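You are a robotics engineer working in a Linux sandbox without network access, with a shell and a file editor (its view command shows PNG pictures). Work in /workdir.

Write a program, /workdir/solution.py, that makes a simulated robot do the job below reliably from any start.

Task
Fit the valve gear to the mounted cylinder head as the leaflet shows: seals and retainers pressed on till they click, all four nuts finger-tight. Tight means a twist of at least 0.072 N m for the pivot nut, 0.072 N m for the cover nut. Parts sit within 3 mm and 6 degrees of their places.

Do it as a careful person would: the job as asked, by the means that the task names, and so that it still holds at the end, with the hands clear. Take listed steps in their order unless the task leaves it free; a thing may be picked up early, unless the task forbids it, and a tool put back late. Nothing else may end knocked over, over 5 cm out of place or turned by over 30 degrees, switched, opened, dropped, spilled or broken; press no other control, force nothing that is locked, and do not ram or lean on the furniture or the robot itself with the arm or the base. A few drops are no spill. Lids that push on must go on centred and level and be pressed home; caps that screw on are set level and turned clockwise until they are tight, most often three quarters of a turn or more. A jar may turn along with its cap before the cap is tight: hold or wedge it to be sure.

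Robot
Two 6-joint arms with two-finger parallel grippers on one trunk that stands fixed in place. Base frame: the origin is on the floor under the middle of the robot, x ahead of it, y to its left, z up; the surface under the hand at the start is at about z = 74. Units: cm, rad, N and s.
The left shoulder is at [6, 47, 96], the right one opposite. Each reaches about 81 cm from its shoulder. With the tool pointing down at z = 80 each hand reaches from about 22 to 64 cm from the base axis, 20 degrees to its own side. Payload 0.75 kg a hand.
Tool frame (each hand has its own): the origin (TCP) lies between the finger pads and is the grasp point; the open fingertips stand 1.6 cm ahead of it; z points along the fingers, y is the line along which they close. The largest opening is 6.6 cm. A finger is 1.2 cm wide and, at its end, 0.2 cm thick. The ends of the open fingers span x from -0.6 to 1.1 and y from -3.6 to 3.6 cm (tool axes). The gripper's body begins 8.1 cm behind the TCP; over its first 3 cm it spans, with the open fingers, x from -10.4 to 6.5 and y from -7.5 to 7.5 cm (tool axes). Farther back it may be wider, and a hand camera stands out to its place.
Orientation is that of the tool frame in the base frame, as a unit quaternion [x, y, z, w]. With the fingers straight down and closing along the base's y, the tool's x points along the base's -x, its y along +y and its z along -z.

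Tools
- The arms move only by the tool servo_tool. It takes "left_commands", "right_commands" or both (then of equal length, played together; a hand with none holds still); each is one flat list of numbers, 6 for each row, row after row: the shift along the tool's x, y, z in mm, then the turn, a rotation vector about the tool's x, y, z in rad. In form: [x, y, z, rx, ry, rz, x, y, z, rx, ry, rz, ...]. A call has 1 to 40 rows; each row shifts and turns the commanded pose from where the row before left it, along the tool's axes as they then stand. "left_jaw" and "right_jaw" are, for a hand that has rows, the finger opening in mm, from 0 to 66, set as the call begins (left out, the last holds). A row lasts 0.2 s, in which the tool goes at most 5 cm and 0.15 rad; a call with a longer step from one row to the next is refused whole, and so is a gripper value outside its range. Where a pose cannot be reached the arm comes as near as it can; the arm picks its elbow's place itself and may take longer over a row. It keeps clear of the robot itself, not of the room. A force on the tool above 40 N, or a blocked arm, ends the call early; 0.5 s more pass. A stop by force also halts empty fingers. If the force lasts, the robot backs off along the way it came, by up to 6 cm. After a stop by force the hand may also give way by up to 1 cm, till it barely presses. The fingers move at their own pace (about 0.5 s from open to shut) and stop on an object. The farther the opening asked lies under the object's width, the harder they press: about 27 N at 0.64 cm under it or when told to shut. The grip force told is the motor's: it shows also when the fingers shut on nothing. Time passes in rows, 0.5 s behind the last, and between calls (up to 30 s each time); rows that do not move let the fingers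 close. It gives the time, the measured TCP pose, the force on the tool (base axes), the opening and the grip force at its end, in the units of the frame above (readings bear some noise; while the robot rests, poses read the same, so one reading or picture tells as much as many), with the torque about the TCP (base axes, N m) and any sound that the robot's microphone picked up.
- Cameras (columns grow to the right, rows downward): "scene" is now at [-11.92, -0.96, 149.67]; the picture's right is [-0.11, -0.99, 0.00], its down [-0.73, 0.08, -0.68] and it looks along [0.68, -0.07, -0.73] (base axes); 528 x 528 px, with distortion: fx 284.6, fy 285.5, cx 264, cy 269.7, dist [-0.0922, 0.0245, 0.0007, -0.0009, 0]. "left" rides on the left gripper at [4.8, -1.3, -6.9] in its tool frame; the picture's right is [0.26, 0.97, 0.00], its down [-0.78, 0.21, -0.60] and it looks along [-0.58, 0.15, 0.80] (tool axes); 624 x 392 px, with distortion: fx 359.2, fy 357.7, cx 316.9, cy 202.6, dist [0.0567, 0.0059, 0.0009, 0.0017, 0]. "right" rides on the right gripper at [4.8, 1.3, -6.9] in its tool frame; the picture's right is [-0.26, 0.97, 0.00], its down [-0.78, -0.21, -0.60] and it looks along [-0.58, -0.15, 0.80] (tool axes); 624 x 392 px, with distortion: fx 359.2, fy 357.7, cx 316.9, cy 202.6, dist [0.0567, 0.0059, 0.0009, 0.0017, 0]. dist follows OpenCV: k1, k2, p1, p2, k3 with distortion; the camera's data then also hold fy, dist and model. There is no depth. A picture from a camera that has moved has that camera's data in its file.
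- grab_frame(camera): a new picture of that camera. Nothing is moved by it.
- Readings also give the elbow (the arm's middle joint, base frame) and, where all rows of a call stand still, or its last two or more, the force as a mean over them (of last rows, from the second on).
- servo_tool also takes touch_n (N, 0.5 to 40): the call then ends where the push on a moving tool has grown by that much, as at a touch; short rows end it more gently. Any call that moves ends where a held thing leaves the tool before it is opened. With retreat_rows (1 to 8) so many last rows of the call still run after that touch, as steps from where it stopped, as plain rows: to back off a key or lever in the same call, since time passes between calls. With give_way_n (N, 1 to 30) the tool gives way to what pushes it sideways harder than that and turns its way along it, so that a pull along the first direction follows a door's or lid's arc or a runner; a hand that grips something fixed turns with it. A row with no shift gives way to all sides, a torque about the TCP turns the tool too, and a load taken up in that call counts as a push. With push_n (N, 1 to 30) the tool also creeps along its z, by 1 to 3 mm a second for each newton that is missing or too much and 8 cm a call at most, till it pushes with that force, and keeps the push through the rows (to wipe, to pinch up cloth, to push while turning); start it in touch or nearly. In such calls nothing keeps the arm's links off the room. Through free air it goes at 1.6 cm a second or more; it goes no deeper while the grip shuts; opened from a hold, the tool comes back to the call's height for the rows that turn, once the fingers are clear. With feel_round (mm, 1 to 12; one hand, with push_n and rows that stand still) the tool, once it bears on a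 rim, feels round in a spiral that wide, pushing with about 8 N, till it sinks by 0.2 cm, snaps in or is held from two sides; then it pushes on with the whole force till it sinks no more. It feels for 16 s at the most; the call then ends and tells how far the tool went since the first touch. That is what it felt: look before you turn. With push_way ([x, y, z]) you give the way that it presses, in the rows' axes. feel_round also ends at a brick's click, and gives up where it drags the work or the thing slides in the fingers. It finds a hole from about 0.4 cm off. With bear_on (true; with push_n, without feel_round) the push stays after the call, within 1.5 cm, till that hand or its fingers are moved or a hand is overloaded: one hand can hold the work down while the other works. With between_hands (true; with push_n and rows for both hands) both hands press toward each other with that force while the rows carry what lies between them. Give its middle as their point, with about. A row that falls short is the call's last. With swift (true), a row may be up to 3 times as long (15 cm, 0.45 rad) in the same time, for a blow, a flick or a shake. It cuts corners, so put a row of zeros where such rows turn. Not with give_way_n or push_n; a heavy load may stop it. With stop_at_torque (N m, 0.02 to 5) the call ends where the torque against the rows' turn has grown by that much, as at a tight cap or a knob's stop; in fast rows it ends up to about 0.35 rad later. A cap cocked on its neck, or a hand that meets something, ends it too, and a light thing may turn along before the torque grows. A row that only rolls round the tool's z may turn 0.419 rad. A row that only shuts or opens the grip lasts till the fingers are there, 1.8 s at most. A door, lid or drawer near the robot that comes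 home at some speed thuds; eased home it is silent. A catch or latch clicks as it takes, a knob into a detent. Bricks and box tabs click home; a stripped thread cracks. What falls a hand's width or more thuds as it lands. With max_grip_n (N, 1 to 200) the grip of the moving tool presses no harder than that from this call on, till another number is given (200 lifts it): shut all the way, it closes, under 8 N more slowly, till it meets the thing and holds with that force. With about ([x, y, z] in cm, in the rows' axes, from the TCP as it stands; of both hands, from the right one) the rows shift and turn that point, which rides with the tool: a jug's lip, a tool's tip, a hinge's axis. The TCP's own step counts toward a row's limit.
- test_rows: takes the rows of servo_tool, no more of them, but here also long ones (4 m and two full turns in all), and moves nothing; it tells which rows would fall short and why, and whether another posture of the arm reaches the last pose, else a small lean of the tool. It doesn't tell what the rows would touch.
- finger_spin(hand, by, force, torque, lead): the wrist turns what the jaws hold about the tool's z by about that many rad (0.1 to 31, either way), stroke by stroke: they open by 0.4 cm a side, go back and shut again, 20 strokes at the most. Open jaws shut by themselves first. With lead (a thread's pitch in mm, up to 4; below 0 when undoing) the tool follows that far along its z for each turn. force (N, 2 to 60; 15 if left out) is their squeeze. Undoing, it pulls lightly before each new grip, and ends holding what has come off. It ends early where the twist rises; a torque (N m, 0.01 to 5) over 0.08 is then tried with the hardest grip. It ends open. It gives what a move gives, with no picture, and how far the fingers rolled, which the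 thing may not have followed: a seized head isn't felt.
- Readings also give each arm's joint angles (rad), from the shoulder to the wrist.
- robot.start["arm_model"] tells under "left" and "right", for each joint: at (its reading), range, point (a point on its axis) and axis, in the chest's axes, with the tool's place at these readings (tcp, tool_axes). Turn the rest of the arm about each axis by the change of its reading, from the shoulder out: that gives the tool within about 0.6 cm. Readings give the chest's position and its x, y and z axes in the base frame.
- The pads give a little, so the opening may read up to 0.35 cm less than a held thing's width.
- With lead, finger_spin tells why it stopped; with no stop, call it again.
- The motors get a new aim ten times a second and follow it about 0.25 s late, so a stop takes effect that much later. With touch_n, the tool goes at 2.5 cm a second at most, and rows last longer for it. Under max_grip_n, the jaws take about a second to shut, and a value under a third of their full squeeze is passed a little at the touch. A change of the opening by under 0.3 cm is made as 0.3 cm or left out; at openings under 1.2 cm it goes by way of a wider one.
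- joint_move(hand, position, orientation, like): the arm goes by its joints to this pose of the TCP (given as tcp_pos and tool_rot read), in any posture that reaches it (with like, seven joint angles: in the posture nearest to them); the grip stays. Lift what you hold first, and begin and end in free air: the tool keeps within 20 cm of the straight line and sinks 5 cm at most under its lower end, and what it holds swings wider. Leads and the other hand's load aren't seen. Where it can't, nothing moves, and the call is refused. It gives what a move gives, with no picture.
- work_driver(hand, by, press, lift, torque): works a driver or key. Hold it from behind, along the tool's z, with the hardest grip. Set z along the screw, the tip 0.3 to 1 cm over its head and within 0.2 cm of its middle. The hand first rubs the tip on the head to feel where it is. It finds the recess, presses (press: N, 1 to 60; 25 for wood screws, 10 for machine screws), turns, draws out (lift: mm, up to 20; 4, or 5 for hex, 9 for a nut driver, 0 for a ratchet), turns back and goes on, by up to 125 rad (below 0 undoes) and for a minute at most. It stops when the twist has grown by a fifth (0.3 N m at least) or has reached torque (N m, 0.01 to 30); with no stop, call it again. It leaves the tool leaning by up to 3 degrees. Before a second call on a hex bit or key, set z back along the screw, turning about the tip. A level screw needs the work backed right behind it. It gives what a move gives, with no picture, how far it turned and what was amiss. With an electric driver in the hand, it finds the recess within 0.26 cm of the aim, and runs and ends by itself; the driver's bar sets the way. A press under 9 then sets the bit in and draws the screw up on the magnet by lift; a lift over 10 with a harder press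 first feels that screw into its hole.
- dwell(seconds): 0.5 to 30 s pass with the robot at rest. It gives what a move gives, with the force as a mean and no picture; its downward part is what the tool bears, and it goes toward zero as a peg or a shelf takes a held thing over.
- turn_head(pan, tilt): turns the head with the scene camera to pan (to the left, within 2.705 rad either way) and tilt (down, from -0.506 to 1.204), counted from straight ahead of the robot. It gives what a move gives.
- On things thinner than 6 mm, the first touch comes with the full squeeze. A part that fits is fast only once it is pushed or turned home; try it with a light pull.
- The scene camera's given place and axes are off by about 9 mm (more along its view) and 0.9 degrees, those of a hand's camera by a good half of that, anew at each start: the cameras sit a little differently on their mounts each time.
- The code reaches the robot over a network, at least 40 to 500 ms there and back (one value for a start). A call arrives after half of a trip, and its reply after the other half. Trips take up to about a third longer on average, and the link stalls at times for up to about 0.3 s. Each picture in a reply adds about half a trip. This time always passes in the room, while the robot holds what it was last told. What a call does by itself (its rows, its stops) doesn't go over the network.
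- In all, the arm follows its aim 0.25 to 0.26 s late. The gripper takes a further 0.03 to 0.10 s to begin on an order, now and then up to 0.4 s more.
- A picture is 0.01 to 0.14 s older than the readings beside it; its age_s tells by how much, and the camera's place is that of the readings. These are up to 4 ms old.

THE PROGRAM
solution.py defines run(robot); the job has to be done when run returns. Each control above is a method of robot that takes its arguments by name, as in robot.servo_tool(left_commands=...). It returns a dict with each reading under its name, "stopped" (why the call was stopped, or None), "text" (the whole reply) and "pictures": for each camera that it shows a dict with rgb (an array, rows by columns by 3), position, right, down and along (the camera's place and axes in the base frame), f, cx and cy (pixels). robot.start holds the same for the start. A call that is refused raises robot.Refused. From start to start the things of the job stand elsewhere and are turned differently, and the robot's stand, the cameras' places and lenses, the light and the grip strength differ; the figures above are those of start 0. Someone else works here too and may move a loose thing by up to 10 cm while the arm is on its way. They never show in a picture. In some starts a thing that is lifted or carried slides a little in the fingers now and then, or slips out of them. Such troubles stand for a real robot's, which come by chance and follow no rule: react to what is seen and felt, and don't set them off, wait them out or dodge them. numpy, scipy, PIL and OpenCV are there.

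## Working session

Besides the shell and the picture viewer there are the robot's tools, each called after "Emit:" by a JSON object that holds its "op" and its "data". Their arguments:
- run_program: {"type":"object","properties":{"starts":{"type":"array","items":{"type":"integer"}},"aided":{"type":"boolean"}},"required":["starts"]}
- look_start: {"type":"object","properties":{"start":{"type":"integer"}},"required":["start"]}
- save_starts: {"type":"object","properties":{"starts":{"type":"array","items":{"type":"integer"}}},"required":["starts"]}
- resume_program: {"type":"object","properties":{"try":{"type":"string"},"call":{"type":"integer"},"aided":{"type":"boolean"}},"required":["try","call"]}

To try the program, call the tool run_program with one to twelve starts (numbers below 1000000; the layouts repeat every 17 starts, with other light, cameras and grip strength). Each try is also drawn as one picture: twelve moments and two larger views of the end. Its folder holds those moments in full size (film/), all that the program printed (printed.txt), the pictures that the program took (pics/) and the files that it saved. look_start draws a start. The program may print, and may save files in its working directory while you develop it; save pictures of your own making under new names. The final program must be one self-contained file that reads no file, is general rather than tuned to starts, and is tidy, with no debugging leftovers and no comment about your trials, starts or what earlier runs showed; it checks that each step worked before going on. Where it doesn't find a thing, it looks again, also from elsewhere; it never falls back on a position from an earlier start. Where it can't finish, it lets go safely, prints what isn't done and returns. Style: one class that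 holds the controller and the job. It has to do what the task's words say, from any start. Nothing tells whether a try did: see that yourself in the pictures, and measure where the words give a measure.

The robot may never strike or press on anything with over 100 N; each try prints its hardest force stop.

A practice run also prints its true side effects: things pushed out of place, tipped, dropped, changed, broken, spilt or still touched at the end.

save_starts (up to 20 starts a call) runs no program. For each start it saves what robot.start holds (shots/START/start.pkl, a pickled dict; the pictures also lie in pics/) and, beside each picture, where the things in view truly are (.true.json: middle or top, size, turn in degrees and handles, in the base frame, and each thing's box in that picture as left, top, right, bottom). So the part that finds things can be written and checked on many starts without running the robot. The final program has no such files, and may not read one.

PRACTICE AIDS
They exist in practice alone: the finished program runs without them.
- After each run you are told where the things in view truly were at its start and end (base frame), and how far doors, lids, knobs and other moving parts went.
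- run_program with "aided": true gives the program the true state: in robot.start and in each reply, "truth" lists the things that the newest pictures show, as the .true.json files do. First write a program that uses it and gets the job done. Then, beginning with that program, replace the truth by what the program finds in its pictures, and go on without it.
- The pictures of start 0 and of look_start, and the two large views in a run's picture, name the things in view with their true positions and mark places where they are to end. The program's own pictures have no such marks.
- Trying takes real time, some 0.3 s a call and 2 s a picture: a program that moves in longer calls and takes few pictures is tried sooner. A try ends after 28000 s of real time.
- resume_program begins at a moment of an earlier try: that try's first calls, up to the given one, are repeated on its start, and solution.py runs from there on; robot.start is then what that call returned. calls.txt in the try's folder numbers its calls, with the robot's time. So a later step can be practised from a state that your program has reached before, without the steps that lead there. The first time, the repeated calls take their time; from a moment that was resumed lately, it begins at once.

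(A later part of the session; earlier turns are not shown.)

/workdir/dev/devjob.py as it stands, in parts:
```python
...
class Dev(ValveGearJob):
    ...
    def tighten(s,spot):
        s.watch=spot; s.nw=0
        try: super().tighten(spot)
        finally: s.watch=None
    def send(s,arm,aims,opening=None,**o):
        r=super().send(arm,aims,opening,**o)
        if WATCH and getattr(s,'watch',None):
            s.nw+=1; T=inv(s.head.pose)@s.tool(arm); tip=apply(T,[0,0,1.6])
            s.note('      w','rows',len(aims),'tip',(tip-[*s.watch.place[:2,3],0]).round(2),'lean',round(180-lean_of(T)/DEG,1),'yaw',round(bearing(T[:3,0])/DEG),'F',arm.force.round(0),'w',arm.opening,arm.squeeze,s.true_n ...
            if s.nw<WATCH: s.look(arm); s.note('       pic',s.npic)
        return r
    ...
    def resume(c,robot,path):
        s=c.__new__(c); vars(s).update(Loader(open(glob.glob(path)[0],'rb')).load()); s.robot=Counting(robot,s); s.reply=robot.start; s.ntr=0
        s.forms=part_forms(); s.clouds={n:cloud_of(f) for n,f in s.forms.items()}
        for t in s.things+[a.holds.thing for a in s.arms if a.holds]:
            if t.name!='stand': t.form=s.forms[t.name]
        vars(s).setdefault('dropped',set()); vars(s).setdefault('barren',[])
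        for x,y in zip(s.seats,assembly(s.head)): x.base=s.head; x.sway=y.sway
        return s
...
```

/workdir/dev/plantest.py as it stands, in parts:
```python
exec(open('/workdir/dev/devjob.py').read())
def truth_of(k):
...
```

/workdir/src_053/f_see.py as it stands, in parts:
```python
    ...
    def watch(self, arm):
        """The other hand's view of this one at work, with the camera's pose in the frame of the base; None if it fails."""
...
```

Emit:
{"op": "run_program", "data": {"starts": [127,115,116,117,120,123,124,126,119,121,118,112], "aided": true}}

```text
start 127: the program ran to its end; ended at 2001 s after 766 calls; force stops 1, the hardest at 42 N; side effects: none; picture: runs/053_start127/film.png
truly, at the start (base frame, cm): valve spring middle [36.9, -6.8, 75.5], turned 85.0 degrees; push rod middle [40.5, 26.0, 79.8], turned -90.0 degrees; rocker arm middle [59.0, -1.1, 74.5], turned -19.0 degrees; valve spring middle [30.6, 8.4, 75.5], turned 4.0 degrees; push rod middle [40.5, 22.0, 79.8], turned -90.0 degrees; rocker arm middle [31.3, -12.9, 74.5], turned -125.0 degrees; guide plate middle [42.6, -22.6, 74.8], turned 68.0 degrees; cork gasket middle [53.7, -14.7, 74.6], turned -97.0 degrees; rocker cover middle [52.7, 30.1, 77.5], turned 173.0 degrees; stem seal middle [33.0, 18.5, 74.4], turned -19.0 degrees; stem seal middle [41.8, -9.8, 74.4], turned 124.0 degrees; spring retainer middle [49.9, 13.0, 74.4], turned -84.0 degrees; spring retainer middle [34.1, 3.4, 74.4], turned 57.0 degrees; pivot nut middle [38.7, 11.3, 74.6], turned -110.0 degrees; cover nut middle [39.9, 0.6, 74.5], turned 15.0 degrees; cover nut middle [57.7, 12.1, 74.5], turned 98.0 degrees
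truly, at the end (base frame, cm): valve spring middle [47.8, -0.2, 83.9], turned 139.0 degrees; rocker arm middle [60.8, -0.1, 74.5], turned -32.0 degrees; valve spring middle [47.8, 4.2, 83.9], turned -126.0 degrees; push rod middle [52.9, -0.1, 81.0], turned 45.0 degrees; rocker arm middle [50.4, 4.2, 86.7], turned -90.0 degrees; guide plate middle [51.6, 2.1, 84.2], turned -89.0 degrees; cork gasket middle [53.7, -14.7, 74.6], turned -97.0 degrees; rocker cover middle [52.7, 30.1, 77.5], turned 173.0 degrees; spring retainer middle [47.8, 4.2, 85.6], turned 25.0 degrees; spring retainer middle [47.8, -0.2, 85.6], turned 46.0 degrees; cover nut middle [57.7, 12.1, 74.5], turned 98.0 degrees; valve gear leaflet middle [79.1, 5.2, 87.3], turned -82.0 degrees; bronze bush middle [38.5, 45.0, 74.6], turned -90.0 degrees; steel plate middle [37.5, 55.0, 74.9], turned -90.0 degrees; thrust washer middle [45.5, 45.0, 74.9], turned -90.0 degrees; steel plate middle [37.5, 68.5, 74.9], turned -90.0 degrees
the rod lies otherwise than it seemed from afar; trying again
the rod lies otherwise than it seemed from afar; trying again
the rod lies otherwise than it seemed from afar; trying again
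a pose is out of reach; trying again
the fingers missed the rocker; trying again
no hand can take the rocker; trying again
no hand can take the rocker; trying again
no hand can take the rocker; trying again
no hand can take the rocker; trying again
no hand can take the rocker; trying again
no hand can take the rocker; trying again
no hand can take the rocker; trying again
no hand can take the rocker; trying again
no hand can take the rocker; trying again
no hand can take the rocker; trying again

start 115: the program ran to its end; ended at 1858 s after 805 calls; force stops 2, the hardest at 49 N; side effects: vg gasket is still touched; picture: runs/053_start115/film.png
truly, at the start (base frame, cm): valve spring middle [36.3, 4.8, 75.5], turned -177.0 degrees; push rod middle [40.5, 31.0, 79.8], turned -90.0 degrees; rocker arm middle [62.6, -16.7, 74.5], turned 6.0 degrees; valve spring middle [49.5, -1.6, 75.5], turned -79.0 degrees; push rod middle [40.5, 27.0, 79.8], turned -90.0 degrees; rocker arm middle [37.4, -27.8, 74.5], turned 175.0 degrees; guide plate middle [33.8, -6.0, 74.8], turned -93.0 degrees; cork gasket middle [53.5, -12.4, 74.9], turned -92.0 degrees; rocker cover middle [55.2, 21.6, 77.5], turned -173.0 degrees; stem seal middle [54.3, -2.5, 74.4], turned -68.0 degrees; spring retainer middle [40.1, -1.4, 74.4], turned -5.0 degrees; spring retainer middle [35.7, 10.8, 74.4], turned 2.0 degrees; pivot nut middle [34.1, 18.0, 74.6], turned -108.0 degrees; pivot nut middle [34.6, 29.3, 74.6], turned 127.0 degrees; cover nut middle [41.4, -5.7, 74.5], turned 28.0 degrees; cover nut middle [45.5, -18.0, 74.5], turned 176.0 degrees
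truly, at the end (base frame, cm): valve spring middle [47.8, 9.2, 83.9], turned 46.0 degrees; push rod middle [52.9, 4.8, 81.0], turned 2.0 degrees; rocker arm middle [50.5, 9.3, 86.7], turned -90.0 degrees; valve spring middle [47.8, 4.9, 83.9], turned -120.0 degrees; push rod middle [52.9, 9.3, 81.0], turned 108.0 degrees; rocker arm middle [50.5, 4.8, 86.7], turned -91.0 degrees; guide plate middle [51.6, 7.1, 84.2], turned -90.0 degrees; cork gasket middle [50.1, 7.0, 90.8], turned -90.0 degrees; rocker cover middle [55.2, 21.6, 77.5], turned -173.0 degrees; stem seal middle [47.8, 9.2, 83.4], turned -16.0 degrees; stem seal middle [47.8, 4.8, 83.4], turned -101.0 degrees; spring retainer middle [47.8, 4.8, 85.6], turned -15.0 degrees; spring retainer middle [47.8, 9.2, 85.6], turned 53.0 degrees; pivot nut middle [50.5, 4.8, 87.6], turned 45.0 degrees; pivot nut middle [50.5, 9.2, 87.7], turned 26.0 degrees; cover nut middle [41.4, -5.7, 74.5], turned 28.0 degrees

start 116: the program ran to its end; ended at 2349 s after 979 calls; force stops 0; side effects: vg gasket is still touched; picture: runs/053_start116/film.png
truly, at the start (base frame, cm): valve spring middle [29.4, 8.1, 75.5], turned 132.0 degrees; push rod middle [40.5, 6.0, 79.8], turned -90.0 degrees; rocker arm middle [34.2, -20.8, 74.5], turned -120.0 degrees; valve spring middle [48.1, -7.9, 75.5], turned 53.0 degrees; push rod middle [40.5, 2.0, 79.8], turned -90.0 degrees; rocker arm middle [49.2, -26.6, 74.5], turned -96.0 degrees; guide plate middle [34.9, -31.8, 74.8], turned -104.0 degrees; cork gasket middle [56.3, -41.3, 74.6], turned -87.0 degrees; rocker cover middle [55.0, 6.9, 77.5], turned 168.0 degrees; stem seal middle [35.2, -1.4, 74.4], turned -1.0 degrees; stem seal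 middle [62.2, -3.0, 74.4], turned 153.0 degrees; spring retainer middle [35.5, -8.0, 74.4], turned 168.0 degrees; spring retainer middle [32.8, -40.9, 74.4], turned 66.0 degrees; pivot nut middle [41.8, -21.9, 74.6], turned -177.0 degrees; cover nut middle [59.0, -28.9, 74.5], turned 122.0 degrees; cover nut middle [58.7, -6.9, 74.5], turned -1.0 degrees
truly, at the end (base frame, cm): valve spring middle [47.8, -15.8, 83.9], turned 64.0 degrees; push rod middle [52.9, -15.7, 81.0], turned -56.0 degrees; rocker arm middle [50.5, -15.8, 86.7], turned -90.0 degrees; valve spring middle [47.8, -20.2, 83.9], turned 101.0 degrees; push rod middle [52.9, -20.1, 81.0], turned 15.0 degrees; rocker arm middle [50.5, -20.2, 86.7], turned -91.0 degrees; guide plate middle [51.6, -18.0, 84.2], turned -89.0 degrees; cork gasket middle [50.0, -18.0, 90.7], turned 90.0 degrees; rocker cover middle [55.0, 6.9, 77.5], turned 168.0 degrees; stem seal middle [47.8, -15.8, 83.4], turned -55.0 degrees; stem seal middle [47.8, -20.2, 83.4], turned 107.0 degrees; spring retainer middle [47.8, -15.8, 85.6], turned 109.0 degrees; spring retainer middle [47.8, -20.2, 85.6], turned 77.0 degrees; pivot nut middle [50.5, -20.2, 87.7], turned -125.0 degrees; cover nut middle [58.9, -2.5, 74.5], turned 3.0 degrees; valve gear leaflet middle [76.7, -22.1, 87.3], turned -91.0 degrees

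start 117: the program ran to its end; ended at 2270 s after 883 calls; force stops 0; side effects: vg gasket is still touched; picture: runs/053_start117/film.png
truly, at the start (base frame, cm): valve spring middle [43.8, 36.5, 75.5], turned 99.0 degrees; push rod middle [40.5, 46.0, 79.8], turned -90.0 degrees; rocker arm middle [34.6, 32.9, 74.5], turned 141.0 degrees; valve spring middle [37.9, -2.1, 75.5], turned 116.0 degrees; push rod middle [40.5, 42.0, 79.8], turned -90.0 degrees; rocker arm middle [31.8, 23.1, 74.5], turned 15.0 degrees; guide plate middle [45.7, -10.7, 74.8], turned -171.0 degrees; cork gasket middle [52.9, 1.0, 74.9], turned -90.0 degrees; rocker cover middle [58.1, 50.9, 77.5], turned -116.0 degrees; stem seal middle [39.1, 9.6, 74.4], turned -145.0 degrees; stem seal middle [34.2, 39.6, 74.4], turned 158.0 degrees; spring retainer middle [29.6, 10.5, 74.4], turned 154.0 degrees; spring retainer middle [43.7, 11.1, 74.4], turned 57.0 degrees; pivot nut middle [41.1, 27.1, 74.6], turned -132.0 degrees; cover nut middle [60.0, 14.2, 74.5], turned 25.0 degrees; cover nut middle [32.4, 49.5, 74.5], turned 85.0 degrees
truly, at the end (base frame, cm): valve spring middle [47.8, 24.2, 83.9], turned -100.0 degrees; push rod middle [52.9, 19.9, 81.0], turned 51.0 degrees; rocker arm middle [50.5, 24.3, 86.7], turned -91.0 degrees; valve spring middle [47.8, 19.8, 83.9], turned 146.0 degrees; push rod middle [52.8, 24.2, 81.0], turned -35.0 degrees; rocker arm middle [50.5, 19.9, 86.7], turned -88.0 degrees; guide plate middle [51.6, 22.1, 84.2], turned -89.0 degrees; cork gasket middle [50.1, 21.9, 91.1], turned -90.0 degrees; rocker cover middle [58.1, 50.9, 77.5], turned -116.0 degrees; stem seal middle [47.8, 19.8, 83.4], turned 86.0 degrees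; stem seal middle [47.8, 24.2, 83.4], turned 16.0 degrees; spring retainer middle [47.8, 19.8, 85.6], turned -37.0 degrees; spring retainer middle [47.8, 24.2, 85.6], turned -103.0 degrees; pivot nut middle [50.5, 24.2, 87.6], turned -74.0 degrees; pivot nut middle [50.5, 19.8, 87.6], turned 48.0 degrees; cover nut middle [59.3, 11.2, 74.5], turned 4.0 degrees
the seal is no longer where it was; trying again
the fingers missed the rod; trying again
no hand can take the rod; trying again

start 120: the program ran to its end; ended at 1751 s after 566 calls; force stops 0; side effects: none; picture: runs/053_start120/film.png
truly, at the start (base frame, cm): valve spring middle [51.9, 42.9, 75.5], turned -59.0 degrees; push rod middle [40.5, 46.0, 79.8], turned -90.0 degrees; valve spring middle [56.6, 32.1, 75.5], turned -82.0 degrees; push rod middle [40.5, 42.0, 79.8], turned -90.0 degrees; rocker arm middle [43.0, 12.2, 74.5], turned 61.0 degrees; guide plate middle [41.6, -10.5, 74.8], turned 54.0 degrees; cork gasket middle [53.8, 4.4, 74.6], turned -90.0 degrees; rocker cover middle [58.9, 55.0, 77.5], turned 114.0 degrees; stem seal middle [38.3, 30.4, 74.4], turned -51.0 degrees; spring retainer middle [37.4, 23.0, 74.4], turned -61.0 degrees; spring retainer middle [33.8, 0.2, 74.4], turned -149.0 degrees; pivot nut middle [53.1, 36.5, 74.6], turned -144.0 degrees; pivot nut middle [31.6, 50.8, 74.6], turned -122.0 degrees; cover nut middle [36.6, 5.5, 74.5], turned 160.0 degrees; orange banded socket middle [31.3, -30.5, 75.5], turned -90.0 degrees; pink banded socket middle [36.7, -33.3, 75.5], turned -90.0 degrees
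truly, at the end (base frame, cm): valve spring middle [47.8, 24.2, 83.9], turned 103.0 degrees; push rod middle [48.0, 46.2, 74.3], turned -89.0 degrees; rocker arm middle [59.7, 26.4, 74.5], turned -48.0 degrees; valve spring middle [47.8, 19.8, 83.9], turned 8.0 degrees; push rod middle [52.8, 24.3, 81.0], turned -11.0 degrees; rocker arm middle [43.0, 12.2, 74.5], turned 61.0 degrees; guide plate middle [51.6, 22.0, 84.2], turned -89.0 degrees; cork gasket middle [53.8, 4.4, 74.6], turned -90.0 degrees; rocker cover middle [58.9, 55.0, 77.5], turned 114.0 degrees; stem seal middle [47.8, 19.8, 83.4], turned 164.0 degrees; stem seal middle [47.8, 24.2, 83.4], turned -148.0 degrees; spring retainer middle [47.8, 24.2, 85.6], turned 109.0 degrees; spring retainer middle [47.8, 19.8, 85.6], turned 132.0 degrees; pivot nut middle [53.1, 36.5, 74.6], turned -144.0 degrees; steel plate middle [37.5, 75.0, 74.9], turned -90.0 degrees; clutch hub middle [53.5, 73.8, 76.1], turned -90.0 degrees
the plate has left the fingers; trying again
the fingers missed the rod; trying again
no hand can take the rod; trying again
no hand can take the rod; trying again
no hand can take the rod; trying again
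no hand can take the rod; trying again
no hand can take the rod; trying again
no hand can take the rod; trying again
no hand can take the rod; trying again
no hand can take the rod; trying again
no hand can take the rod; trying again
no hand can take the rod; trying again
no hand can take the rod; trying again
no hand can take the rod; trying again

start 123: the program ran to its end; ended at 2527 s after 945 calls; force stops 1, the hardest at 40 N; side effects: vg gasket is still touched; picture: runs/053_start123/film.png
truly, at the start (base frame, cm): valve spring middle [31.4, 24.4, 75.5], turned 92.0 degrees; push rod middle [40.5, 31.0, 79.8], turned -90.0 degrees; rocker arm middle [28.6, 1.9, 74.5], turned 4.0 degrees; valve spring middle [47.2, 16.1, 75.5], turned -112.0 degrees; push rod middle [40.5, 27.0, 79.8], turned -90.0 degrees; rocker arm middle [44.3, -7.1, 74.5], turned -13.0 degrees; guide plate middle [39.8, 0.5, 74.8], turned -10.0 degrees; cork gasket middle [56.0, -9.4, 74.6], turned -88.0 degrees; rocker cover middle [57.7, 36.0, 77.5], turned -26.0 degrees; stem seal middle [39.3, -23.4, 74.4], turned -28.0 degrees; spring retainer middle [61.4, 4.8, 74.4], turned 159.0 degrees; spring retainer middle [38.6, 14.7, 74.4], turned -39.0 degrees; pivot nut middle [61.2, 17.7, 74.6], turned 8.0 degrees; pivot nut middle [38.1, 22.3, 74.6], turned -36.0 degrees; cover nut middle [48.0, -27.9, 74.5], turned 170.0 degrees; cover nut middle [37.6, -17.5, 74.5], turned -139.0 degrees
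truly, at the end (base frame, cm): valve spring middle [47.8, 9.2, 83.9], turned -37.0 degrees; push rod middle [52.8, 9.1, 81.0], turned 122.0 degrees; rocker arm middle [50.5, 9.2, 86.7], turned -94.0 degrees; valve spring middle [47.8, 4.8, 83.9], turned -40.0 degrees; push rod middle [52.9, 4.8, 81.0], turned 56.0 degrees; rocker arm middle [50.5, 4.8, 86.7], turned -90.0 degrees; guide plate middle [51.6, 7.0, 84.2], turned -90.0 degrees; cork gasket middle [50.1, 6.6, 91.4], turned -85.0 degrees; rocker cover middle [57.7, 36.0, 77.5], turned -26.0 degrees; stem seal middle [47.8, 4.8, 83.4], turned 145.0 degrees; spring retainer middle [47.8, 4.8, 85.6], turned -109.0 degrees; spring retainer middle [47.8, 9.2, 85.6], turned -18.0 degrees; pivot nut middle [50.5, 4.8, 87.6], turned 41.0 degrees; pivot nut middle [50.5, 9.2, 87.6], turned -129.0 degrees; cover nut middle [48.0, -27.9, 74.5], turned 170.0 degrees; cover nut middle [37.6, -17.5, 74.5], turned -139.0 degrees
the fingers missed the retainer; trying again
the plate is no longer where it was; trying again
the rocker has left the fingers; trying again

start 124: the program ran to its end; ended at 1541 s after 733 calls; force stops 0; side effects: vg gasket is still touched; vg gasket does not stay where it was left; picture: runs/053_start124/film.png
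truly, at the start (base frame, cm): valve spring middle [36.0, -7.3, 75.5], turned -175.0 degrees; push rod middle [35.5, 16.0, 79.8], turned -90.0 degrees; rocker arm middle [30.0, -2.5, 74.5], turned -83.0 degrees; valve spring middle [33.2, -17.7, 75.5], turned -102.0 degrees; push rod middle [35.5, 12.0, 79.8], turned -90.0 degrees; rocker arm middle [38.0, -39.2, 74.5], turned 59.0 degrees; guide plate middle [34.8, -25.9, 74.8], turned 20.0 degrees; cork gasket middle [54.2, -30.1, 74.6], turned -79.0 degrees; rocker cover middle [51.0, 21.9, 77.5], turned 98.0 degrees; stem seal middle [55.9, -17.9, 74.4], turned 151.0 degrees; stem seal middle [42.0, 3.8, 74.4], turned 114.0 degrees; spring retainer middle [42.5, -17.4, 74.4], turned 98.0 degrees; spring retainer middle [40.8, 10.6, 74.4], turned 61.0 degrees; pivot nut middle [37.6, -0.5, 74.6], turned -116.0 degrees; pivot nut middle [47.7, 1.5, 74.6], turned -92.0 degrees; cover nut middle [30.4, -8.6, 74.5], turned -5.0 degrees
truly, at the end (base frame, cm): valve spring middle [42.8, -5.8, 83.9], turned -157.0 degrees; push rod middle [47.9, -5.8, 81.0], turned -55.0 degrees; rocker arm middle [45.5, -5.8, 86.7], turned -92.0 degrees; valve spring middle [42.8, -10.2, 83.9], turned 8.0 degrees; rocker arm middle [45.5, -10.2, 86.7], turned -89.0 degrees; guide plate middle [46.6, -8.0, 84.2], turned -90.0 degrees; cork gasket middle [45.1, -8.0, 90.8], turned -90.0 degrees; rocker cover middle [51.0, 21.9, 77.5], turned 98.0 degrees; spring retainer middle [42.8, -10.2, 85.6], turned -41.0 degrees; spring retainer middle [42.8, -5.8, 85.6], turned -160.0 degrees; pivot nut middle [45.5, -10.2, 87.6], turned -92.0 degrees; pivot nut middle [45.5, -5.8, 87.6], turned 2.0 degrees; cover nut middle [30.4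, -8.6, 74.5], turned -5.0 degrees; cover nut middle [30.8, 7.8, 74.5], turned 26.0 degrees; valve gear leaflet middle [75.2, -13.0, 87.3], turned -87.0 degrees; thrust washer middle [40.5, 35.0, 74.9], turned -90.0 degrees
the gasket lies otherwise than it seemed from afar; trying again

start 126: the program ran to its end; ended at 2478 s after 1057 calls; force stops 0; side effects: vg gasket is still touched; picture: runs/053_start126/film.png
truly, at the start (base frame, cm): valve spring middle [31.2, 12.3, 75.5], turned -40.0 degrees; push rod middle [40.5, 16.0, 79.8], turned -90.0 degrees; rocker arm middle [37.3, 0.5, 74.5], turned 121.0 degrees; valve spring middle [33.1, 24.3, 75.5], turned 173.0 degrees; push rod middle [40.5, 12.0, 79.8], turned -90.0 degrees; rocker arm middle [37.3, -42.1, 74.5], turned 113.0 degrees; guide plate middle [36.8, -20.9, 74.8], turned 93.0 degrees; cork gasket middle [53.0, -29.3, 74.9], turned -86.0 degrees; rocker cover middle [56.1, 16.5, 77.5], turned 155.0 degrees; stem seal middle [51.6, 2.3, 74.4], turned -61.0 degrees; spring retainer middle [41.0, -28.0, 74.4], turned -61.0 degrees; spring retainer middle [62.8, -29.6, 74.4], turned -79.0 degrees; cover nut middle [48.0, -41.1, 74.5], turned 1.0 degrees; cover nut middle [60.0, -19.2, 74.5], turned -100.0 degrees; bronze bush middle [38.5, 35.0, 74.6], turned -90.0 degrees; thrust washer middle [45.5, 35.0, 74.9], turned -90.0 degrees
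truly, at the end (base frame, cm): valve spring middle [47.8, -10.2, 83.9], turned -96.0 degrees; push rod middle [52.8, -10.2, 81.0], turned -13.0 degrees; rocker arm middle [50.5, -5.7, 86.7], turned -90.0 degrees; valve spring middle [47.8, -5.8, 83.9], turned -34.0 degrees; rocker arm middle [50.5, -10.2, 86.7], turned -90.0 degrees; guide plate middle [51.6, -8.0, 84.2], turned -91.0 degrees; cork gasket middle [50.3, -7.9, 90.9], turned -90.0 degrees; rocker cover middle [56.1, 16.5, 77.5], turned 155.0 degrees; spring retainer middle [47.8, -5.8, 85.6], turned 89.0 degrees; spring retainer middle [47.8, -10.2, 85.6], turned 72.0 degrees; pivot nut middle [50.5, -10.2, 87.6], turned 27.0 degrees; valve gear leaflet middle [77.2, -16.7, 87.3], turned -95.0 degrees; thrust washer middle [45.5, 35.0, 74.9], turned -90.0 degrees; bronze bush middle [38.5, 35.0, 74.6], turned -90.0 degrees; clutch hub middle [53.5, 43.8, 76.1], turned -90.0 degrees; steel plate middle [37.5, 45.0, 74.9], turned -90.0 degrees
a pose is out of reach; trying again
no hand can take the rod; trying again
no hand can take the rod; trying again
no hand can take the rod; trying again
no hand can take the rod; trying again
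no hand can take the rod; trying again
no hand can take the rod; trying again
the rod lies otherwise than it seemed from afar; trying again
no hand can take the rod; trying again
the rod has left the fingers; trying again

start 119: the program ran to its end; ended at 1677 s after 801 calls; force stops 0; side effects: vg gasket is still touched; picture: runs/053_start119/film.png
truly, at the start (base frame, cm): valve spring middle [29.8, 29.0, 75.5], turned 35.0 degrees; push rod middle [35.5, 21.0, 79.8], turned -90.0 degrees; rocker arm middle [25.1, -30.4, 74.5], turned 128.0 degrees; valve spring middle [39.3, -17.7, 75.5], turned -2.0 degrees; push rod middle [35.5, 17.0, 79.8], turned -90.0 degrees; rocker arm middle [32.1, -10.5, 74.5], turned -69.0 degrees; guide plate middle [32.9, -32.7, 74.8], turned 180.0 degrees; cork gasket middle [47.6, -27.0, 74.6], turned -92.0 degrees; rocker cover middle [45.6, 18.8, 77.5], turned 89.0 degrees; stem seal middle [36.9, 26.8, 74.4], turned 13.0 degrees; spring retainer middle [30.5, 2.7, 74.4], turned -173.0 degrees; spring retainer middle [24.7, -36.7, 74.4], turned -62.0 degrees; pivot nut middle [51.7, 8.1, 74.6], turned 44.0 degrees; cover nut middle [55.9, -16.1, 74.5], turned -88.0 degrees; cover nut middle [40.4, 7.4, 74.5], turned 50.0 degrees; bronze bush middle [33.5, 40.0, 74.6], turned -90.0 degrees
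truly, at the end (base frame, cm): valve spring middle [42.8, -0.8, 83.9], turned -134.0 degrees; push rod middle [47.9, -0.8, 81.0], turned 36.0 degrees; rocker arm middle [45.5, -5.2, 86.7], turned -87.0 degrees; valve spring middle [42.8, -5.2, 83.9], turned 155.0 degrees; push rod middle [47.9, -5.1, 81.0], turned 37.0 degrees; guide plate middle [46.6, -2.9, 84.2], turned -89.0 degrees; cork gasket middle [45.1, -2.9, 90.8], turned -90.0 degrees; rocker cover middle [45.6, 18.8, 77.5], turned 89.0 degrees; spring retainer middle [42.8, -0.8, 85.6], turned 47.0 degrees; spring retainer middle [42.8, -5.2, 85.6], turned 135.0 degrees; pivot nut middle [45.5, -5.2, 87.6], turned -141.0 degrees; valve gear leaflet middle [71.3, 3.8, 87.3], turned -93.0 degrees; thrust washer middle [40.5, 40.0, 74.9], turned -90.0 degrees; bronze bush middle [33.5, 40.0, 74.6], turned -90.0 degrees; clutch hub middle [48.5, 48.8, 76.1], turned -90.0 degrees
the plate is no longer where it was; trying again
something holds the hand back; trying again
the gasket lies otherwise than it seemed from afar; trying again

start 121: the program ran to its end; ended at 2150 s after 1045 calls; force stops 0; side effects: vg gasket is still touched; picture: runs/053_start121/film.png
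truly, at the start (base frame, cm): valve spring middle [42.4, 9.1, 75.5], turned -89.0 degrees; push rod middle [45.5, 26.0, 79.8], turned -90.0 degrees; rocker arm middle [37.8, 4.5, 74.5], turned -4.0 degrees; valve spring middle [41.9, -7.3, 75.5], turned 105.0 degrees; push rod middle [45.5, 22.0, 79.8], turned -90.0 degrees; rocker arm middle [51.4, -30.6, 74.5], turned -79.0 degrees; guide plate middle [41.8, -31.5, 74.8], turned 102.0 degrees; cork gasket middle [57.5, -20.3, 74.8], turned -90.0 degrees; rocker cover middle [55.1, 30.9, 77.5], turned 113.0 degrees; stem seal middle [44.3, 14.4, 74.4], turned -127.0 degrees; stem seal middle [45.9, -23.6, 74.4], turned -63.0 degrees; spring retainer middle [45.8, -17.7, 74.4], turned 3.0 degrees; spring retainer middle [50.0, 16.3, 74.4], turned -53.0 degrees; cover nut middle [48.1, -5.7, 74.5], turned 26.0 degrees; steel plate middle [42.5, 68.5, 74.9], turned -90.0 degrees; steel plate middle [42.5, 55.0, 74.9], turned -90.0 degrees
truly, at the end (base frame, cm): valve spring middle [52.8, 4.2, 83.9], turned 167.0 degrees; push rod middle [57.9, 4.2, 81.0], turned 40.0 degrees; rocker arm middle [55.5, 4.3, 86.7], turned -99.0 degrees; valve spring middle [52.8, -0.2, 83.9], turned -166.0 degrees; push rod middle [57.9, -0.2, 81.0], turned 16.0 degrees; rocker arm middle [55.5, -0.2, 86.7], turned -90.0 degrees; guide plate middle [56.6, 2.0, 84.2], turned -91.0 degrees; cork gasket middle [55.1, 1.9, 90.7], turned -90.0 degrees; rocker cover middle [55.1, 30.9, 77.5], turned 113.0 degrees; stem seal middle [52.8, -0.2, 83.4], turned 149.0 degrees; spring retainer middle [52.8, -0.2, 85.6], turned -158.0 degrees; spring retainer middle [52.8, 4.2, 85.6], turned 86.0 degrees; pivot nut middle [55.5, 4.2,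 87.6], turned 110.0 degrees; pivot nut middle [55.5, -0.2, 87.6], turned 124.0 degrees; cover nut middle [48.1, -5.7, 74.5], turned 26.0 degrees; valve gear leaflet middle [83.3, 7.4, 87.3], turned -78.0 degrees
the plate is no longer where it was; trying again
something holds the hand back; trying again

start 118: the program ran to its end; ended at 2064 s after 985 calls; force stops 0; side effects: vg gasket is still touched; vg gasket does not stay where it was left; picture: runs/053_start118/film.png
truly, at the start (base frame, cm): valve spring middle [41.9, 0.5, 75.5], turned -28.0 degrees; push rod middle [45.5, 21.0, 79.8], turned -90.0 degrees; rocker arm middle [38.3, 10.9, 74.5], turned 111.0 degrees; valve spring middle [42.9, -7.1, 75.5], turned -98.0 degrees; push rod middle [45.5, 17.0, 79.8], turned -90.0 degrees; rocker arm middle [51.6, 8.1, 74.5], turned 87.0 degrees; guide plate middle [37.5, -18.2, 74.8], turned -120.0 degrees; cork gasket middle [58.1, -25.2, 74.6], turned -92.0 degrees; rocker cover middle [59.3, 17.0, 77.5], turned 13.0 degrees; stem seal middle [40.7, 28.6, 74.4], turned -76.0 degrees; stem seal middle [48.3, -7.8, 74.4], turned -90.0 degrees; spring retainer middle [40.8, -38.7, 74.4], turned 116.0 degrees; spring retainer middle [31.6, -8.6, 74.4], turned 114.0 degrees; pivot nut middle [49.7, 28.9, 74.6], turned -113.0 degrees; cover nut middle [44.0, -20.8, 74.5], turned -101.0 degrees; cover nut middle [47.5, -28.3, 74.5], turned -54.0 degrees
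truly, at the end (base frame, cm): valve spring middle [52.8, -0.7, 83.9], turned -78.0 degrees; push rod middle [57.9, -0.8, 81.0], turned 29.0 degrees; rocker arm middle [55.5, -0.8, 86.7], turned -90.0 degrees; valve spring middle [52.8, -5.2, 83.9], turned -147.0 degrees; push rod middle [57.9, -5.2, 81.0], turned 145.0 degrees; rocker arm middle [55.5, -5.1, 86.7], turned -100.0 degrees; guide plate middle [56.6, -3.0, 84.2], turned -91.0 degrees; cork gasket middle [55.1, -3.1, 91.0], turned -90.0 degrees; rocker cover middle [59.3, 17.0, 77.5], turned 13.0 degrees; stem seal middle [52.8, -0.8, 83.4], turned 51.0 degrees; stem seal middle [52.8, -5.2, 83.4], turned -40.0 degrees; spring retainer middle [52.8, -5.2, 85.6], turned -42.0 degrees; spring retainer middle [52.8, -0.8, 85.6], turned -56.0 degrees; pivot nut middle [55.5, -5.2, 87.6], turned 12.0 degrees; pivot nut middle [55.5, -0.8, 87.6], turned -162.0 degrees; cover nut middle [44.0, -20.8, 74.5], turned -101.0 degrees
the fingers keep missing the pivot nut; trying again
the fingers keep missing the pivot nut; trying again

start 112: the program ran to its end; ended at 2218 s after 1086 calls; force stops 0; side effects: vg gasket is still touched; vg gasket does not stay where it was left; picture: runs/053_start112/film.png
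truly, at the start (base frame, cm): valve spring middle [37.7, -5.7, 75.5], turned 37.0 degrees; push rod middle [45.5, 16.0, 79.8], turned -90.0 degrees; rocker arm middle [39.2, 4.8, 74.5], turned 101.0 degrees; valve spring middle [49.0, -17.4, 75.5], turned 57.0 degrees; push rod middle [45.5, 12.0, 79.8], turned -90.0 degrees; rocker arm middle [38.1, -31.8, 74.5], turned 106.0 degrees; guide plate middle [51.2, -42.0, 74.8], turned -106.0 degrees; cork gasket middle [58.3, -27.9, 74.9], turned -91.0 degrees; rocker cover middle [64.4, 15.8, 77.5], turned -7.0 degrees; stem seal middle [41.4, -1.0, 74.4], turned -6.0 degrees; stem seal middle [51.1, 3.8, 74.4], turned -166.0 degrees; spring retainer middle [41.7, -21.1, 74.4], turned -85.0 degrees; spring retainer middle [49.9, -24.2, 74.4], turned -87.0 degrees; pivot nut middle [54.1, 13.7, 74.6], turned 7.0 degrees; pivot nut middle [50.5, -30.9, 74.6], turned -28.0 degrees; cover nut middle [41.1, 22.2, 74.5], turned -3.0 degrees
truly, at the end (base frame, cm): valve spring middle [52.8, -5.8, 83.9], turned 151.0 degrees; push rod middle [57.9, -5.7, 81.0], turned 7.0 degrees; rocker arm middle [55.5, -5.7, 86.7], turned -89.0 degrees; valve spring middle [52.8, -10.2, 83.9], turned 10.0 degrees; push rod middle [58.0, -10.1, 81.0], turned -150.0 degrees; rocker arm middle [55.5, -10.1, 86.7], turned -90.0 degrees; guide plate middle [56.6, -8.0, 84.2], turned -89.0 degrees; cork gasket middle [55.1, -7.9, 90.8], turned -89.0 degrees; rocker cover middle [64.4, 15.8, 77.5], turned -7.0 degrees; spring retainer middle [52.8, -5.8, 85.6], turned 75.0 degrees; spring retainer middle [52.8, -10.2, 85.6], turned -97.0 degrees; pivot nut middle [55.5, -10.2, 87.7], turned 102.0 degrees; cover nut middle [41.1, 22.2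, 74.5], turned -3.0 degrees; valve gear leaflet middle [79.6, -19.8, 87.3], turned -84.0 degrees; thrust washer middle [50.5, 35.0, 74.9], turned -90.0 degrees; bronze bush middle [43.5, 35.0, 74.6], turned -90.0 degrees
the rocker is no longer where it was; trying again
the fingers keep missing the pivot nut; trying again
```

```bash
cd /workdir; tail -22 runs/053_start112/log.txt | cut -c1-200; for r in 127 115 116 117 120 123 124 126 119 121 118; do tail -4 runs/053_start$r/log.txt | head -2 | cut -c1-160; done
```

```text
2198 #1075   v162 cover nut score 0.83 len 38 sur 0.3 mm [ 0.2  1.2 -1.4] deg [-0.9  0.5  1.7]
2198 #1075   v162 sticks score 0.84 len 181 sur 1.7 mm [-1.   2.4 -1.2] deg [ 0.2 -0.5 -0.2]
2201 #1077   v163 gasket score 0.71 len 252 sur 0.4 mm [ 0.2 -0.2  0. ] deg [ 0.  -0.  -0.1]
2201 #1077   v163 gasket score 0.71 len 252 sur 0.1 mm [ 0.2 -0.2  0. ] deg [ 0. -0. -0.]
2201 #1077   v163 sticks score 0.78 len 136 sur 2.8 mm [ 0.8  0.7 -1.8] deg [ 0.2 -0.2  0. ]
2207 #1081 gripped gasket 0.6 7.4
2212 #1084   v164 gasket score 0.66 len 107 sur 1.4 mm [ 0.4 -0.6 -0.1] deg [-0.1 -0.3 -0. ]
2212 #1084     rolled score 0.67 len 107 [ 0.6 -0.6 -0.2] [-0.1 -0.7 -0.2]
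2212 #1084   v164 head score 0.68 len 213 sur 0.9 mm [-0.1 -0.4 -0.1] deg [-0.   0.   0.3]
2215 #1085 WATCH 0.44 0.14
2218 #1086 FAILED Traceback (most recent call last):
  File "<string>", line 118, in main
  File "<string>", line 68, in install
  File "job", line 1955, in install
  File "job", line 1898, in fetch
  File "job", line 1864, in carry
  File "job", line 1306, in put_on
  File "job", line 1301, in bring_over
  File "job", line 1232, in take_aim
TypeError: 'NoneType' object is not callable

2218 #1086 cpu 284.75
  File "<string>", line 93, in recover
SystemError: too many troubles
  File "job", line 1232, in take_aim
TypeError: 'NoneType' object is not callable
  File "job", line 1232, in take_aim
TypeError: 'NoneType' object is not callable
  File "job", line 1232, in take_aim
TypeError: 'NoneType' object is not callable
  File "job", line 1964, in install
<run_path>.Trouble: the rod could not be fitted
  File "job", line 1232, in take_aim
TypeError: 'NoneType' object is not callable
  File "job", line 1232, in take_aim
TypeError: 'NoneType' object is not callable
  File "job", line 1232, in take_aim
TypeError: 'NoneType' object is not callable
  File "job", line 1232, in take_aim
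TypeError: 'NoneType' object is not callable
  File "job", line 1232, in take_aim
TypeError: 'NoneType' object is not callable
  File "job", line 1232, in take_aim
TypeError: 'NoneType' object is not callable
```

```bash
cd /workdir; python3 - <<'E'
s=open('dev/devjob.py').read()
s=s.replace("s.watch=spot","s.turning=spot").replace("s.watch=None","s.turning=None").replace("getattr(s,'watch',None)","getattr(s,'turning',None)").replace("s.watch.","s.turning.")
s=s.replace("vars(s).setdefault('dropped',set());","vars(s).pop('watch',0); vars(s).setdefault('dropped',set());")
open('dev/devjob.py','w').write(s)
E
grep -n "s\.watch" dev/devjob.py; for r in 121 118; do grep -v '^\S* \S*   v[0-9]\|rolled\|down mm\|finds\|explored' runs/053_start$r/log.txt | sed -n '/CHECKPOINT 09/,/CHECKPOINT 13/p' | cut -c1-170; done
```

```text
983 #445 CHECKPOINT 09 call 445
983 #445 PLAN rocker [37.37  4.45] left t0 B c3.6 at[0. 0.] h86>75 STAGE [36.41  7.15]
1002 #455 gripped rocker 1.59 26.7
1012 #462 PLAN rocker [36.41  7.15] left t30 B c1.1 at[0. 0.] h75>0 
1023 #471 gripped rocker 1.59 26.8
1036 #479     over 14.00 mm [-0.2  0.5] z 14.45 deg [0.1 0.  0.1] F [-5.  7. -3.] w 1.59
1039 #482     past mm [0.7 1.1] z 13.9 deg [-0.1 -0.2  0.1] F [ 5. -4.  0.] w 1.59 TRUE [ 0.5  2.4 14. ] yaw 0 tilt 1
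1044 #487     over 14.00 mm [-0.8  0.1] z 14.43 deg [-0.1 -0.   0. ] F [  9. -12.  -1.] w 1.59
1052 #490     past mm [-0.7  0.2] z 13.28 deg [ 0.3  0.  -0.2] F [ 1.  0. -4.] w 1.59 TRUE [ 0.4  2.2 13.4] yaw 0 tilt 0
1062 #495 INSPECT v125 rocker score 0.79 sure 0.84 len 101 seat 0.84 other 0.44 [ 0.42  2.21 12.05] yaw -1 tilt 0 True TRUE [ 0.4  2.3 12.1] yaw 0 tilt 0
1062 #495 DONE rocker TRUE [ 0.4  2.3 12.1] yaw 0 tilt 0
1062 #495 CHECKPOINT 10 call 495
1062 #495 PLAN rocker [ 51.06 -30.57] right t40 B c3.4 at[0. 0.] h10>0 
1083 #504 gripped rocker 1.59 27.1
1096 #513     over 14.00 mm [-0.7 -1. ] z 14.3 deg [-0.  -0.1 -0. ] F [-0.  0.  1.] w 1.58
1099 #516     past mm [-0.3 -0.7] z 13.39 deg [-0.3 -0.4 -0.1] F [11. 14. -1.] w 1.58 TRUE [ 0.4 -2.2 13.5] yaw -1 tilt 1
1110 #521 INSPECT v131 rocker score 0.69 sure 0.74 len 111 seat 0.74 other 0.46 [ 0.41 -2.21 12.09] yaw 1 tilt 2 True TRUE [ 0.4 -2.2 12.1] yaw 0 tilt 0
1110 #521 DONE rocker TRUE [ 0.4 -2.2 12.1] yaw 0 tilt 0
1110 #521 CHECKPOINT 11 call 521
1110 #521 PLAN pivot nut [33.62 22.6 ] left t30 A c2.2 at[0. 0.] h95>-10 
1128 #530 gripped pivot nut 1.32 27.0
1147 #539     on mm [ 0.1 -0.3] z 13.66 deg [ 0.1 -0.3 -0.1] F [ 3. -4.  9.] w 1.32
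1151 #540     turned mm [-0.2 -0.5] z 13.67 deg [ -0.   -0.3 -60.1] F [-8.  6. -2.] w 1.32
1153 #542     pulled mm [ 0. -0.] z 13.69 deg [ -0.3  -0.6 -60.1] F [  6.  -8. -13.] w 1.32 TRUE [ 0.5  2.2 13.8] yaw 80 tilt 0
1160 #547 INSPECT v137 pivot nut score 0.88 sure 0.88 len 52 seat 0.59 other 0.88 [ 0.39  2.16 13.66] yaw -100 tilt 1 False TRUE [ 0.5  2.2 13.8] yaw 80 tilt 0
1160 #547 STROKES right [45.   75.18 15.18] 0
1178 #556    stroke 0 [1.35 1.35] 13.66 0.0 [ 7.5 11.5 -0.4]
1245 #588    stroke 6 [1.35 1.35] 13.54 0.0 [ 3.7  5.3 -0.1]
1312 #620    stroke 12 [1.34 1.34] 13.42 0.0 [-0.8 -2.  -1.2]
1378 #651    stroke 18 [1.35 1.35] 13.29 0.0 [5.6 7.1 0.1]
1444 #682    stroke 24 [1.34 1.34] 13.17 0.0 [ 2.2  2.8 -0.5]
1511 #713    stroke 30 [1.34 1.35] 13.05 0.0 [-4.6 -7.  -1.3]
1567 #739    stroke 35 [1.34 1.47] 13.05 0.0 [4.8 6.1 0.8]
1581 #747    stroke 36 [1.46 1.51 1.47 1.34 1.39] 13.05 0.0 [-0.3 -0.2 -0.8]
1595 #756    stroke 37 [1.4  1.48 1.51 1.41 1.36] 13.05 0.0 [-4.7 -7.5 -1.5]
1600 #760 INSPECT v139 pivot nut score 0.82 sure 0.87 len 32 seat 0.87 other 0.46 [ 0.38  2.19 12.94] yaw -71 tilt 1 True TRUE [ 0.5  2.2 13. ] yaw 110 tilt 0
1600 #760 DONE pivot nut TRUE [ 0.5  2.2 13. ] yaw 110 tilt 0
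1600 #760 CHECKPOINT 12 call 760
1600 #760 PLAN pivot nut [55.06 14.83] left t10 B c5.4 at[0. 0.] h-82>135 STAGE [36.99  8.73]
1623 #771 gripped pivot nut 1.32 26.9
1638 #778 PLAN pivot nut [36.99  8.73] left t35 A c2.3 at[0. 0.] h-165>-10 
1654 #787 gripped pivot nut 1.32 26.9
1675 #795     on mm [ 0.3 -0.6] z 13.97 deg [-0.1 -0.2  0.1] F [ 1. -0. -0.] w 1.32
1679 #796     turned mm [ 0.7 -1.2] z 13.88 deg [ -0.   -0.6 -59.8] F [-12.   9.   2.] w 1.32
1681 #798     pulled mm [1.1 1.2] z 14.01 deg [  0.2  -0.1 -60. ] F [-2.  2.  0.] w 1.32 TRUE [ 0.6 -2.1 14.1] yaw 140 tilt 1
1688 #803 INSPECT v148 pivot nut score 0.92 sure 0.92 len 53 seat 0.57 other 0.92 [ 0.41 -2.21 13.69] yaw -88 tilt 1 False TRUE [ 0.5 -2.2 13.8] yaw 152 tilt 0
1688 #803 STROKES left [ 35.  -12.7 -72.7] 0
1698 #810    stroke 0 [1.35] 13.69 0.0 [ 8.8 -6.7  0.7]
1759 #842    stroke 6 [1.35 1.35] 13.58 0.0 [10.5 -7.1  0.4]
1824 #878    stroke 12 [1.35 1.35] 13.45 0.0 [ 7.8 -5.1  0.4]
1886 #911    stroke 18 [1.34 1.34] 13.33 0.0 [ 9.1 -6.8  0.5]
1946 #941    stroke 24 [1.34 1.35] 13.2 0.0 [ 8.5 -5.5  0.3]
2006 #971    stroke 30 [1.35 1.35] 13.08 0.0 [-7.3  6.  -2.1]
2065 #1001    stroke 36 [1.33 1.35] 13.05 0.0 [-7.4  5.4 -2. ]
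2076 #1006    stroke 37 [1.52 1.35] 13.05 0.0 [ 8.  -6.7  0.6]
2085 #1012   !! servo_tool ['stopped in row 5 (left hand): the held thing left the tool; the commanded pose is now the measured one']
2090 #1014    stroke 38 [1.32 1.35 1.46 0.   0.  ] 13.05 0.0 [ 4.  -2.3  0.5]
2105 #1025    stroke 39 [1.34 1.36 1.47 1.51 1.45] 13.05 -0.1 [ 8.8 -6.3  4.5]
2111 #1030 INSPECT v150 pivot nut score 0.91 sure 0.96 len 43 seat 0.96 other 0.38 [ 0.39 -2.19 12.96] yaw -56 tilt 1 True TRUE [ 0.5 -2.2 13. ] yaw 124 tilt 0
2111 #1030 DONE pivot nut TRUE [ 0.5 -2.2 13. ] yaw 124 tilt 0
2111 #1030 CHECKPOINT 13 call 1030
833 #356 CHECKPOINT 09 call 356
833 #356 PLAN rocker [38.66 11.4 ] left t0 A c5.4 at[0. 0.] h-159>105 STAGE [35.48 14.87]
852 #364 gripped rocker 1.58 32.7
869 #371 PLAN rocker [35.48 14.87] left t40 B c2.9 at[0. 0.] h105>1 
885 #380 gripped rocker 1.56 32.7
896 #386     over 14.00 mm [-0.  -0.4] z 14.1 deg [ 0.2  0.1 -0. ] F [  7. -11.  -1.] w 1.56
900 #389     past mm [ 0.7 -0.7] z 13.56 deg [ 0.2 -0.3  0.3] F [  8. -10.  -2.] w 1.56 TRUE [ 0.5  2.2 13.7] yaw 0 tilt 0
910 #394 INSPECT v104 rocker score 0.81 sure 0.86 len 96 seat 0.86 other 0.47 [ 0.42  2.19 12.06] yaw -1 tilt 0 True TRUE [ 0.4  2.2 12.1] yaw 0 tilt 0
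910 #394 DONE rocker TRUE [ 0.4  2.2 12.1] yaw 0 tilt 0
910 #394 CHECKPOINT 10 call 394
910 #394 PLAN rocker [52.03  8.67] left t35 A c4.9 at[0. 0.] h-2>-45 STAGE [ 37.3  -13.12]
925 #402 gripped rocker 1.56 33.4
938 #409 PLAN rocker [ 37.3  -13.12] right t35 B c1.2 at[0. 0.] h135>1 
954 #418 gripped rocker 1.58 33.1
970 #426     over 14.00 mm [ 0.4 -0.6] z 14.18 deg [-0.  -0.  -0.1] F [-1. -1. -4.] w 1.58
973 #429     past mm [-0.  -0.2] z 13.39 deg [-0.5 -0.  -0.1] F [-1. -3.  1.] w 1.58 TRUE [ 0.4 -2.2 13.5] yaw 0 tilt 1
983 #434 INSPECT v113 rocker score 0.77 sure 0.82 len 103 seat 0.82 other 0.46 [ 0.49 -2.19 12.08] yaw 2 tilt 0 True TRUE [ 0.5 -2.2 12.1] yaw 1 tilt 0
983 #434 DONE rocker TRUE [ 0.5 -2.2 12.1] yaw 1 tilt 0
983 #434 CHECKPOINT 11 call 434
983 #434 PLAN pivot nut [49.82 29.58] left t0 B c5.1 at[0. 0.] h-85>-105 STAGE [42.13  8.51]
1002 #443 gripped pivot nut 1.32 32.8
1013 #450 PLAN pivot nut [42.13  8.51] right t35 A c2.2 at[0. 0.] h75>71 
1032 #461 gripped pivot nut 1.3 33.5
1048 #469     on mm [-0.1 -0.4] z 13.75 deg [0.3 0.1 0.1] F [-2. -3.  9.] w 1.3
1052 #470     turned mm [0.6 0.5] z 13.75 deg [  0.3  -0.2 -60.1] F [-6. -9. -0.] w 1.3
1054 #472     pulled mm [-0.3 -0.1] z 13.71 deg [  0.1   0.1 -59.7] F [  4.   2. -10.] w 1.3 TRUE [ 0.5  2.2 13.8] yaw 161 tilt 0
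1060 #477 INSPECT v122 pivot nut score 0.94 sure 0.94 len 52 seat 0.58 other 0.94 [ 0.41  2.2  13.68] yaw -20 tilt 0 False TRUE [ 0.5  2.2 13.8] yaw 160 tilt 0
1060 #477 STROKES right [40.  72.2 12.2] 0
1075 #485    stroke 0 [1.34 1.34] 13.68 0.0 [-5.5 -6.6 -2. ]
1139 #518    stroke 6 [1.34 1.34] 13.55 0.0 [3.6 4.7 0.5]
1203 #552    stroke 12 [1.34 1.34] 13.43 0.0 [-3.  -3.4 -0.9]
1266 #584    stroke 18 [1.34 1.34] 13.3 0.0 [0.8 1.3 0.5]
1327 #614    stroke 24 [1.34 1.34] 13.18 0.0 [5.5 6.8 0.5]
1390 #646    stroke 30 [1.34 1.34] 13.05 0.0 [0.6 0.7 0.3]
1443 #673    stroke 35 [1.41 1.5 ] 13.05 0.0 [7.6 9.3 0.2]
1457 #681    stroke 36 [1.47 1.34 1.36 1.5  1.5 ] 13.05 0.0 [5.7 8.  0.6]
1463 #685 INSPECT v124 pivot nut score 0.90 sure 0.95 len 53 seat 0.95 other 0.53 [ 0.39  2.18 12.96] yaw 17 tilt 1 True TRUE [ 0.5  2.2 13. ] yaw -163 tilt 0
1463 #685 DONE pivot nut TRUE [ 0.5  2.2 13. ] yaw -163 tilt 0
1463 #685 CHECKPOINT 12 call 685
1463 #685 PLAN pivot nut [35.56  2.72] right t30 A c2.3 at[0. 0.] h101>71 
1477 #694 gripped pivot nut 1.32 33.0
1494 #703     on mm [-0.2 -0.8] z 13.68 deg [ 0.2  0.1 -0.2] F [-1. -2. 10.] w 1.3
1497 #704     turned mm [-0.5  0. ] z 13.7 deg [  0.5  -0.3 -60.3] F [-9. -9. -0.] w 1.3
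1500 #706     pulled mm [-0.4 -0.1] z 13.72 deg [  0.1   0.2 -60.2] F [-2. -2. -5.] w 1.3 TRUE [ 0.5 -2.2 13.8] yaw -20 tilt 0
1506 #711 INSPECT v130 pivot nut score 0.93 sure 0.93 len 52 seat 0.59 other 0.93 [ 0.39 -2.21 13.69] yaw -20 tilt 1 False TRUE [ 0.5 -2.2 13.8] yaw -20 tilt 0
1506 #711 STROKES left [ 45.   -14.82 -74.82] 0
1524 #720    stroke 0 [1.34 1.34] 13.69 0.0 [ 8.7 -7.  -0.5]
1564 #738    stroke 4 [inf] 13.62 0.0 [-0.39  0.81 -1.94]
1583 #748    stroke 6 [1.34 1.34] 13.6 0.1 [ 7.2 -6.  -0.4]
1601 #756    stroke 8 [inf] 13.56 0.1 [ 0.1  -0.59 -1.2 ]
1616 #764    stroke 10 [inf] 13.53 0.2 [-3.1   4.48 -2.44]
1635 #774    stroke 12 [1.34 1.34] 13.51 0.3 [-5.6  4.2 -1. ]
1702 #804    stroke 18 [1.34 1.34] 13.39 0.3 [ 5.6 -4.1 -0.5]
1764 #832    stroke 24 [inf] 13.26 0.3 [ 1.09 -1.97 -1.17]
1780 #840    stroke 26 [inf] 13.24 0.4 [-6.03  9.15 -1.49]
1780 #840 TROUBLE the fingers keep missing the pivot nut
1780 #840 CHECKPOINT t01 call 840
1786 #844 INSPECT v132 pivot nut score 0.91 sure 0.96 len 41 seat 0.96 other 0.53 [ 0.36 -2.18 13.27] yaw 18 tilt 1 True TRUE [ 0.5 -2.2 13.3] yaw 134 tilt 0
1786 #844 STROKES left [ 45.   -14.82 -74.82] 0
1799 #853    stroke 0 [inf] 13.27 0.0 [ 1.11 -1.78 -0.98]
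1816 #862    stroke 2 [inf] 13.25 0.1 [-0.65  1.5  -1.69]
1842 #875    stroke 5 [inf] 13.21 0.2 [-0.87  0.85 -0.72]
1851 #880    stroke 6 [1.34 1.34] 13.21 0.3 [-8.7  6.4  0.4]
1915 #909    stroke 12 [inf] 13.08 0.3 [ 6.2  -8.45 -1.32]
1918 #912    stroke 13 [inf] 13.08 0.4 [ 2.68 -3.96 -0.43]
1918 #912 TROUBLE the fingers keep missing the pivot nut
1918 #912 CHECKPOINT t02 call 912
1925 #916 INSPECT v134 pivot nut score 0.90 sure 0.95 len 41 seat 0.95 other 0.59 [ 0.4  -2.19 13.05] yaw 16 tilt 1 True TRUE [ 0.5 -2.2 13.1] yaw -47 tilt 0
1925 #916 STROKES left [ 45.   -14.82 -74.82] 0
1942 #926    stroke 0 [0. 0.] 13.05 0.0 [-0.1  0.7  0.3]
2010 #957    stroke 6 [1.54 1.34] 13.05 -0.1 [ 7.  -6.8  0.4]
2026 #965    stroke 7 [1.34 1.43 1.52 1.47 1.34] 13.05 -0.1 [-7.3  6.4 -0.8]
2031 #969 INSPECT v136 pivot nut score 0.80 sure 0.85 len 30 seat 0.85 other 0.43 [ 0.39 -2.17 12.97] yaw 12 tilt 0 True TRUE [ 0.5 -2.2 13. ] yaw 12 tilt 0
2031 #969 DONE pivot nut TRUE [ 0.5 -2.2 13. ] yaw 12 tilt 0
2031 #969 CHECKPOINT 13 call 969
```

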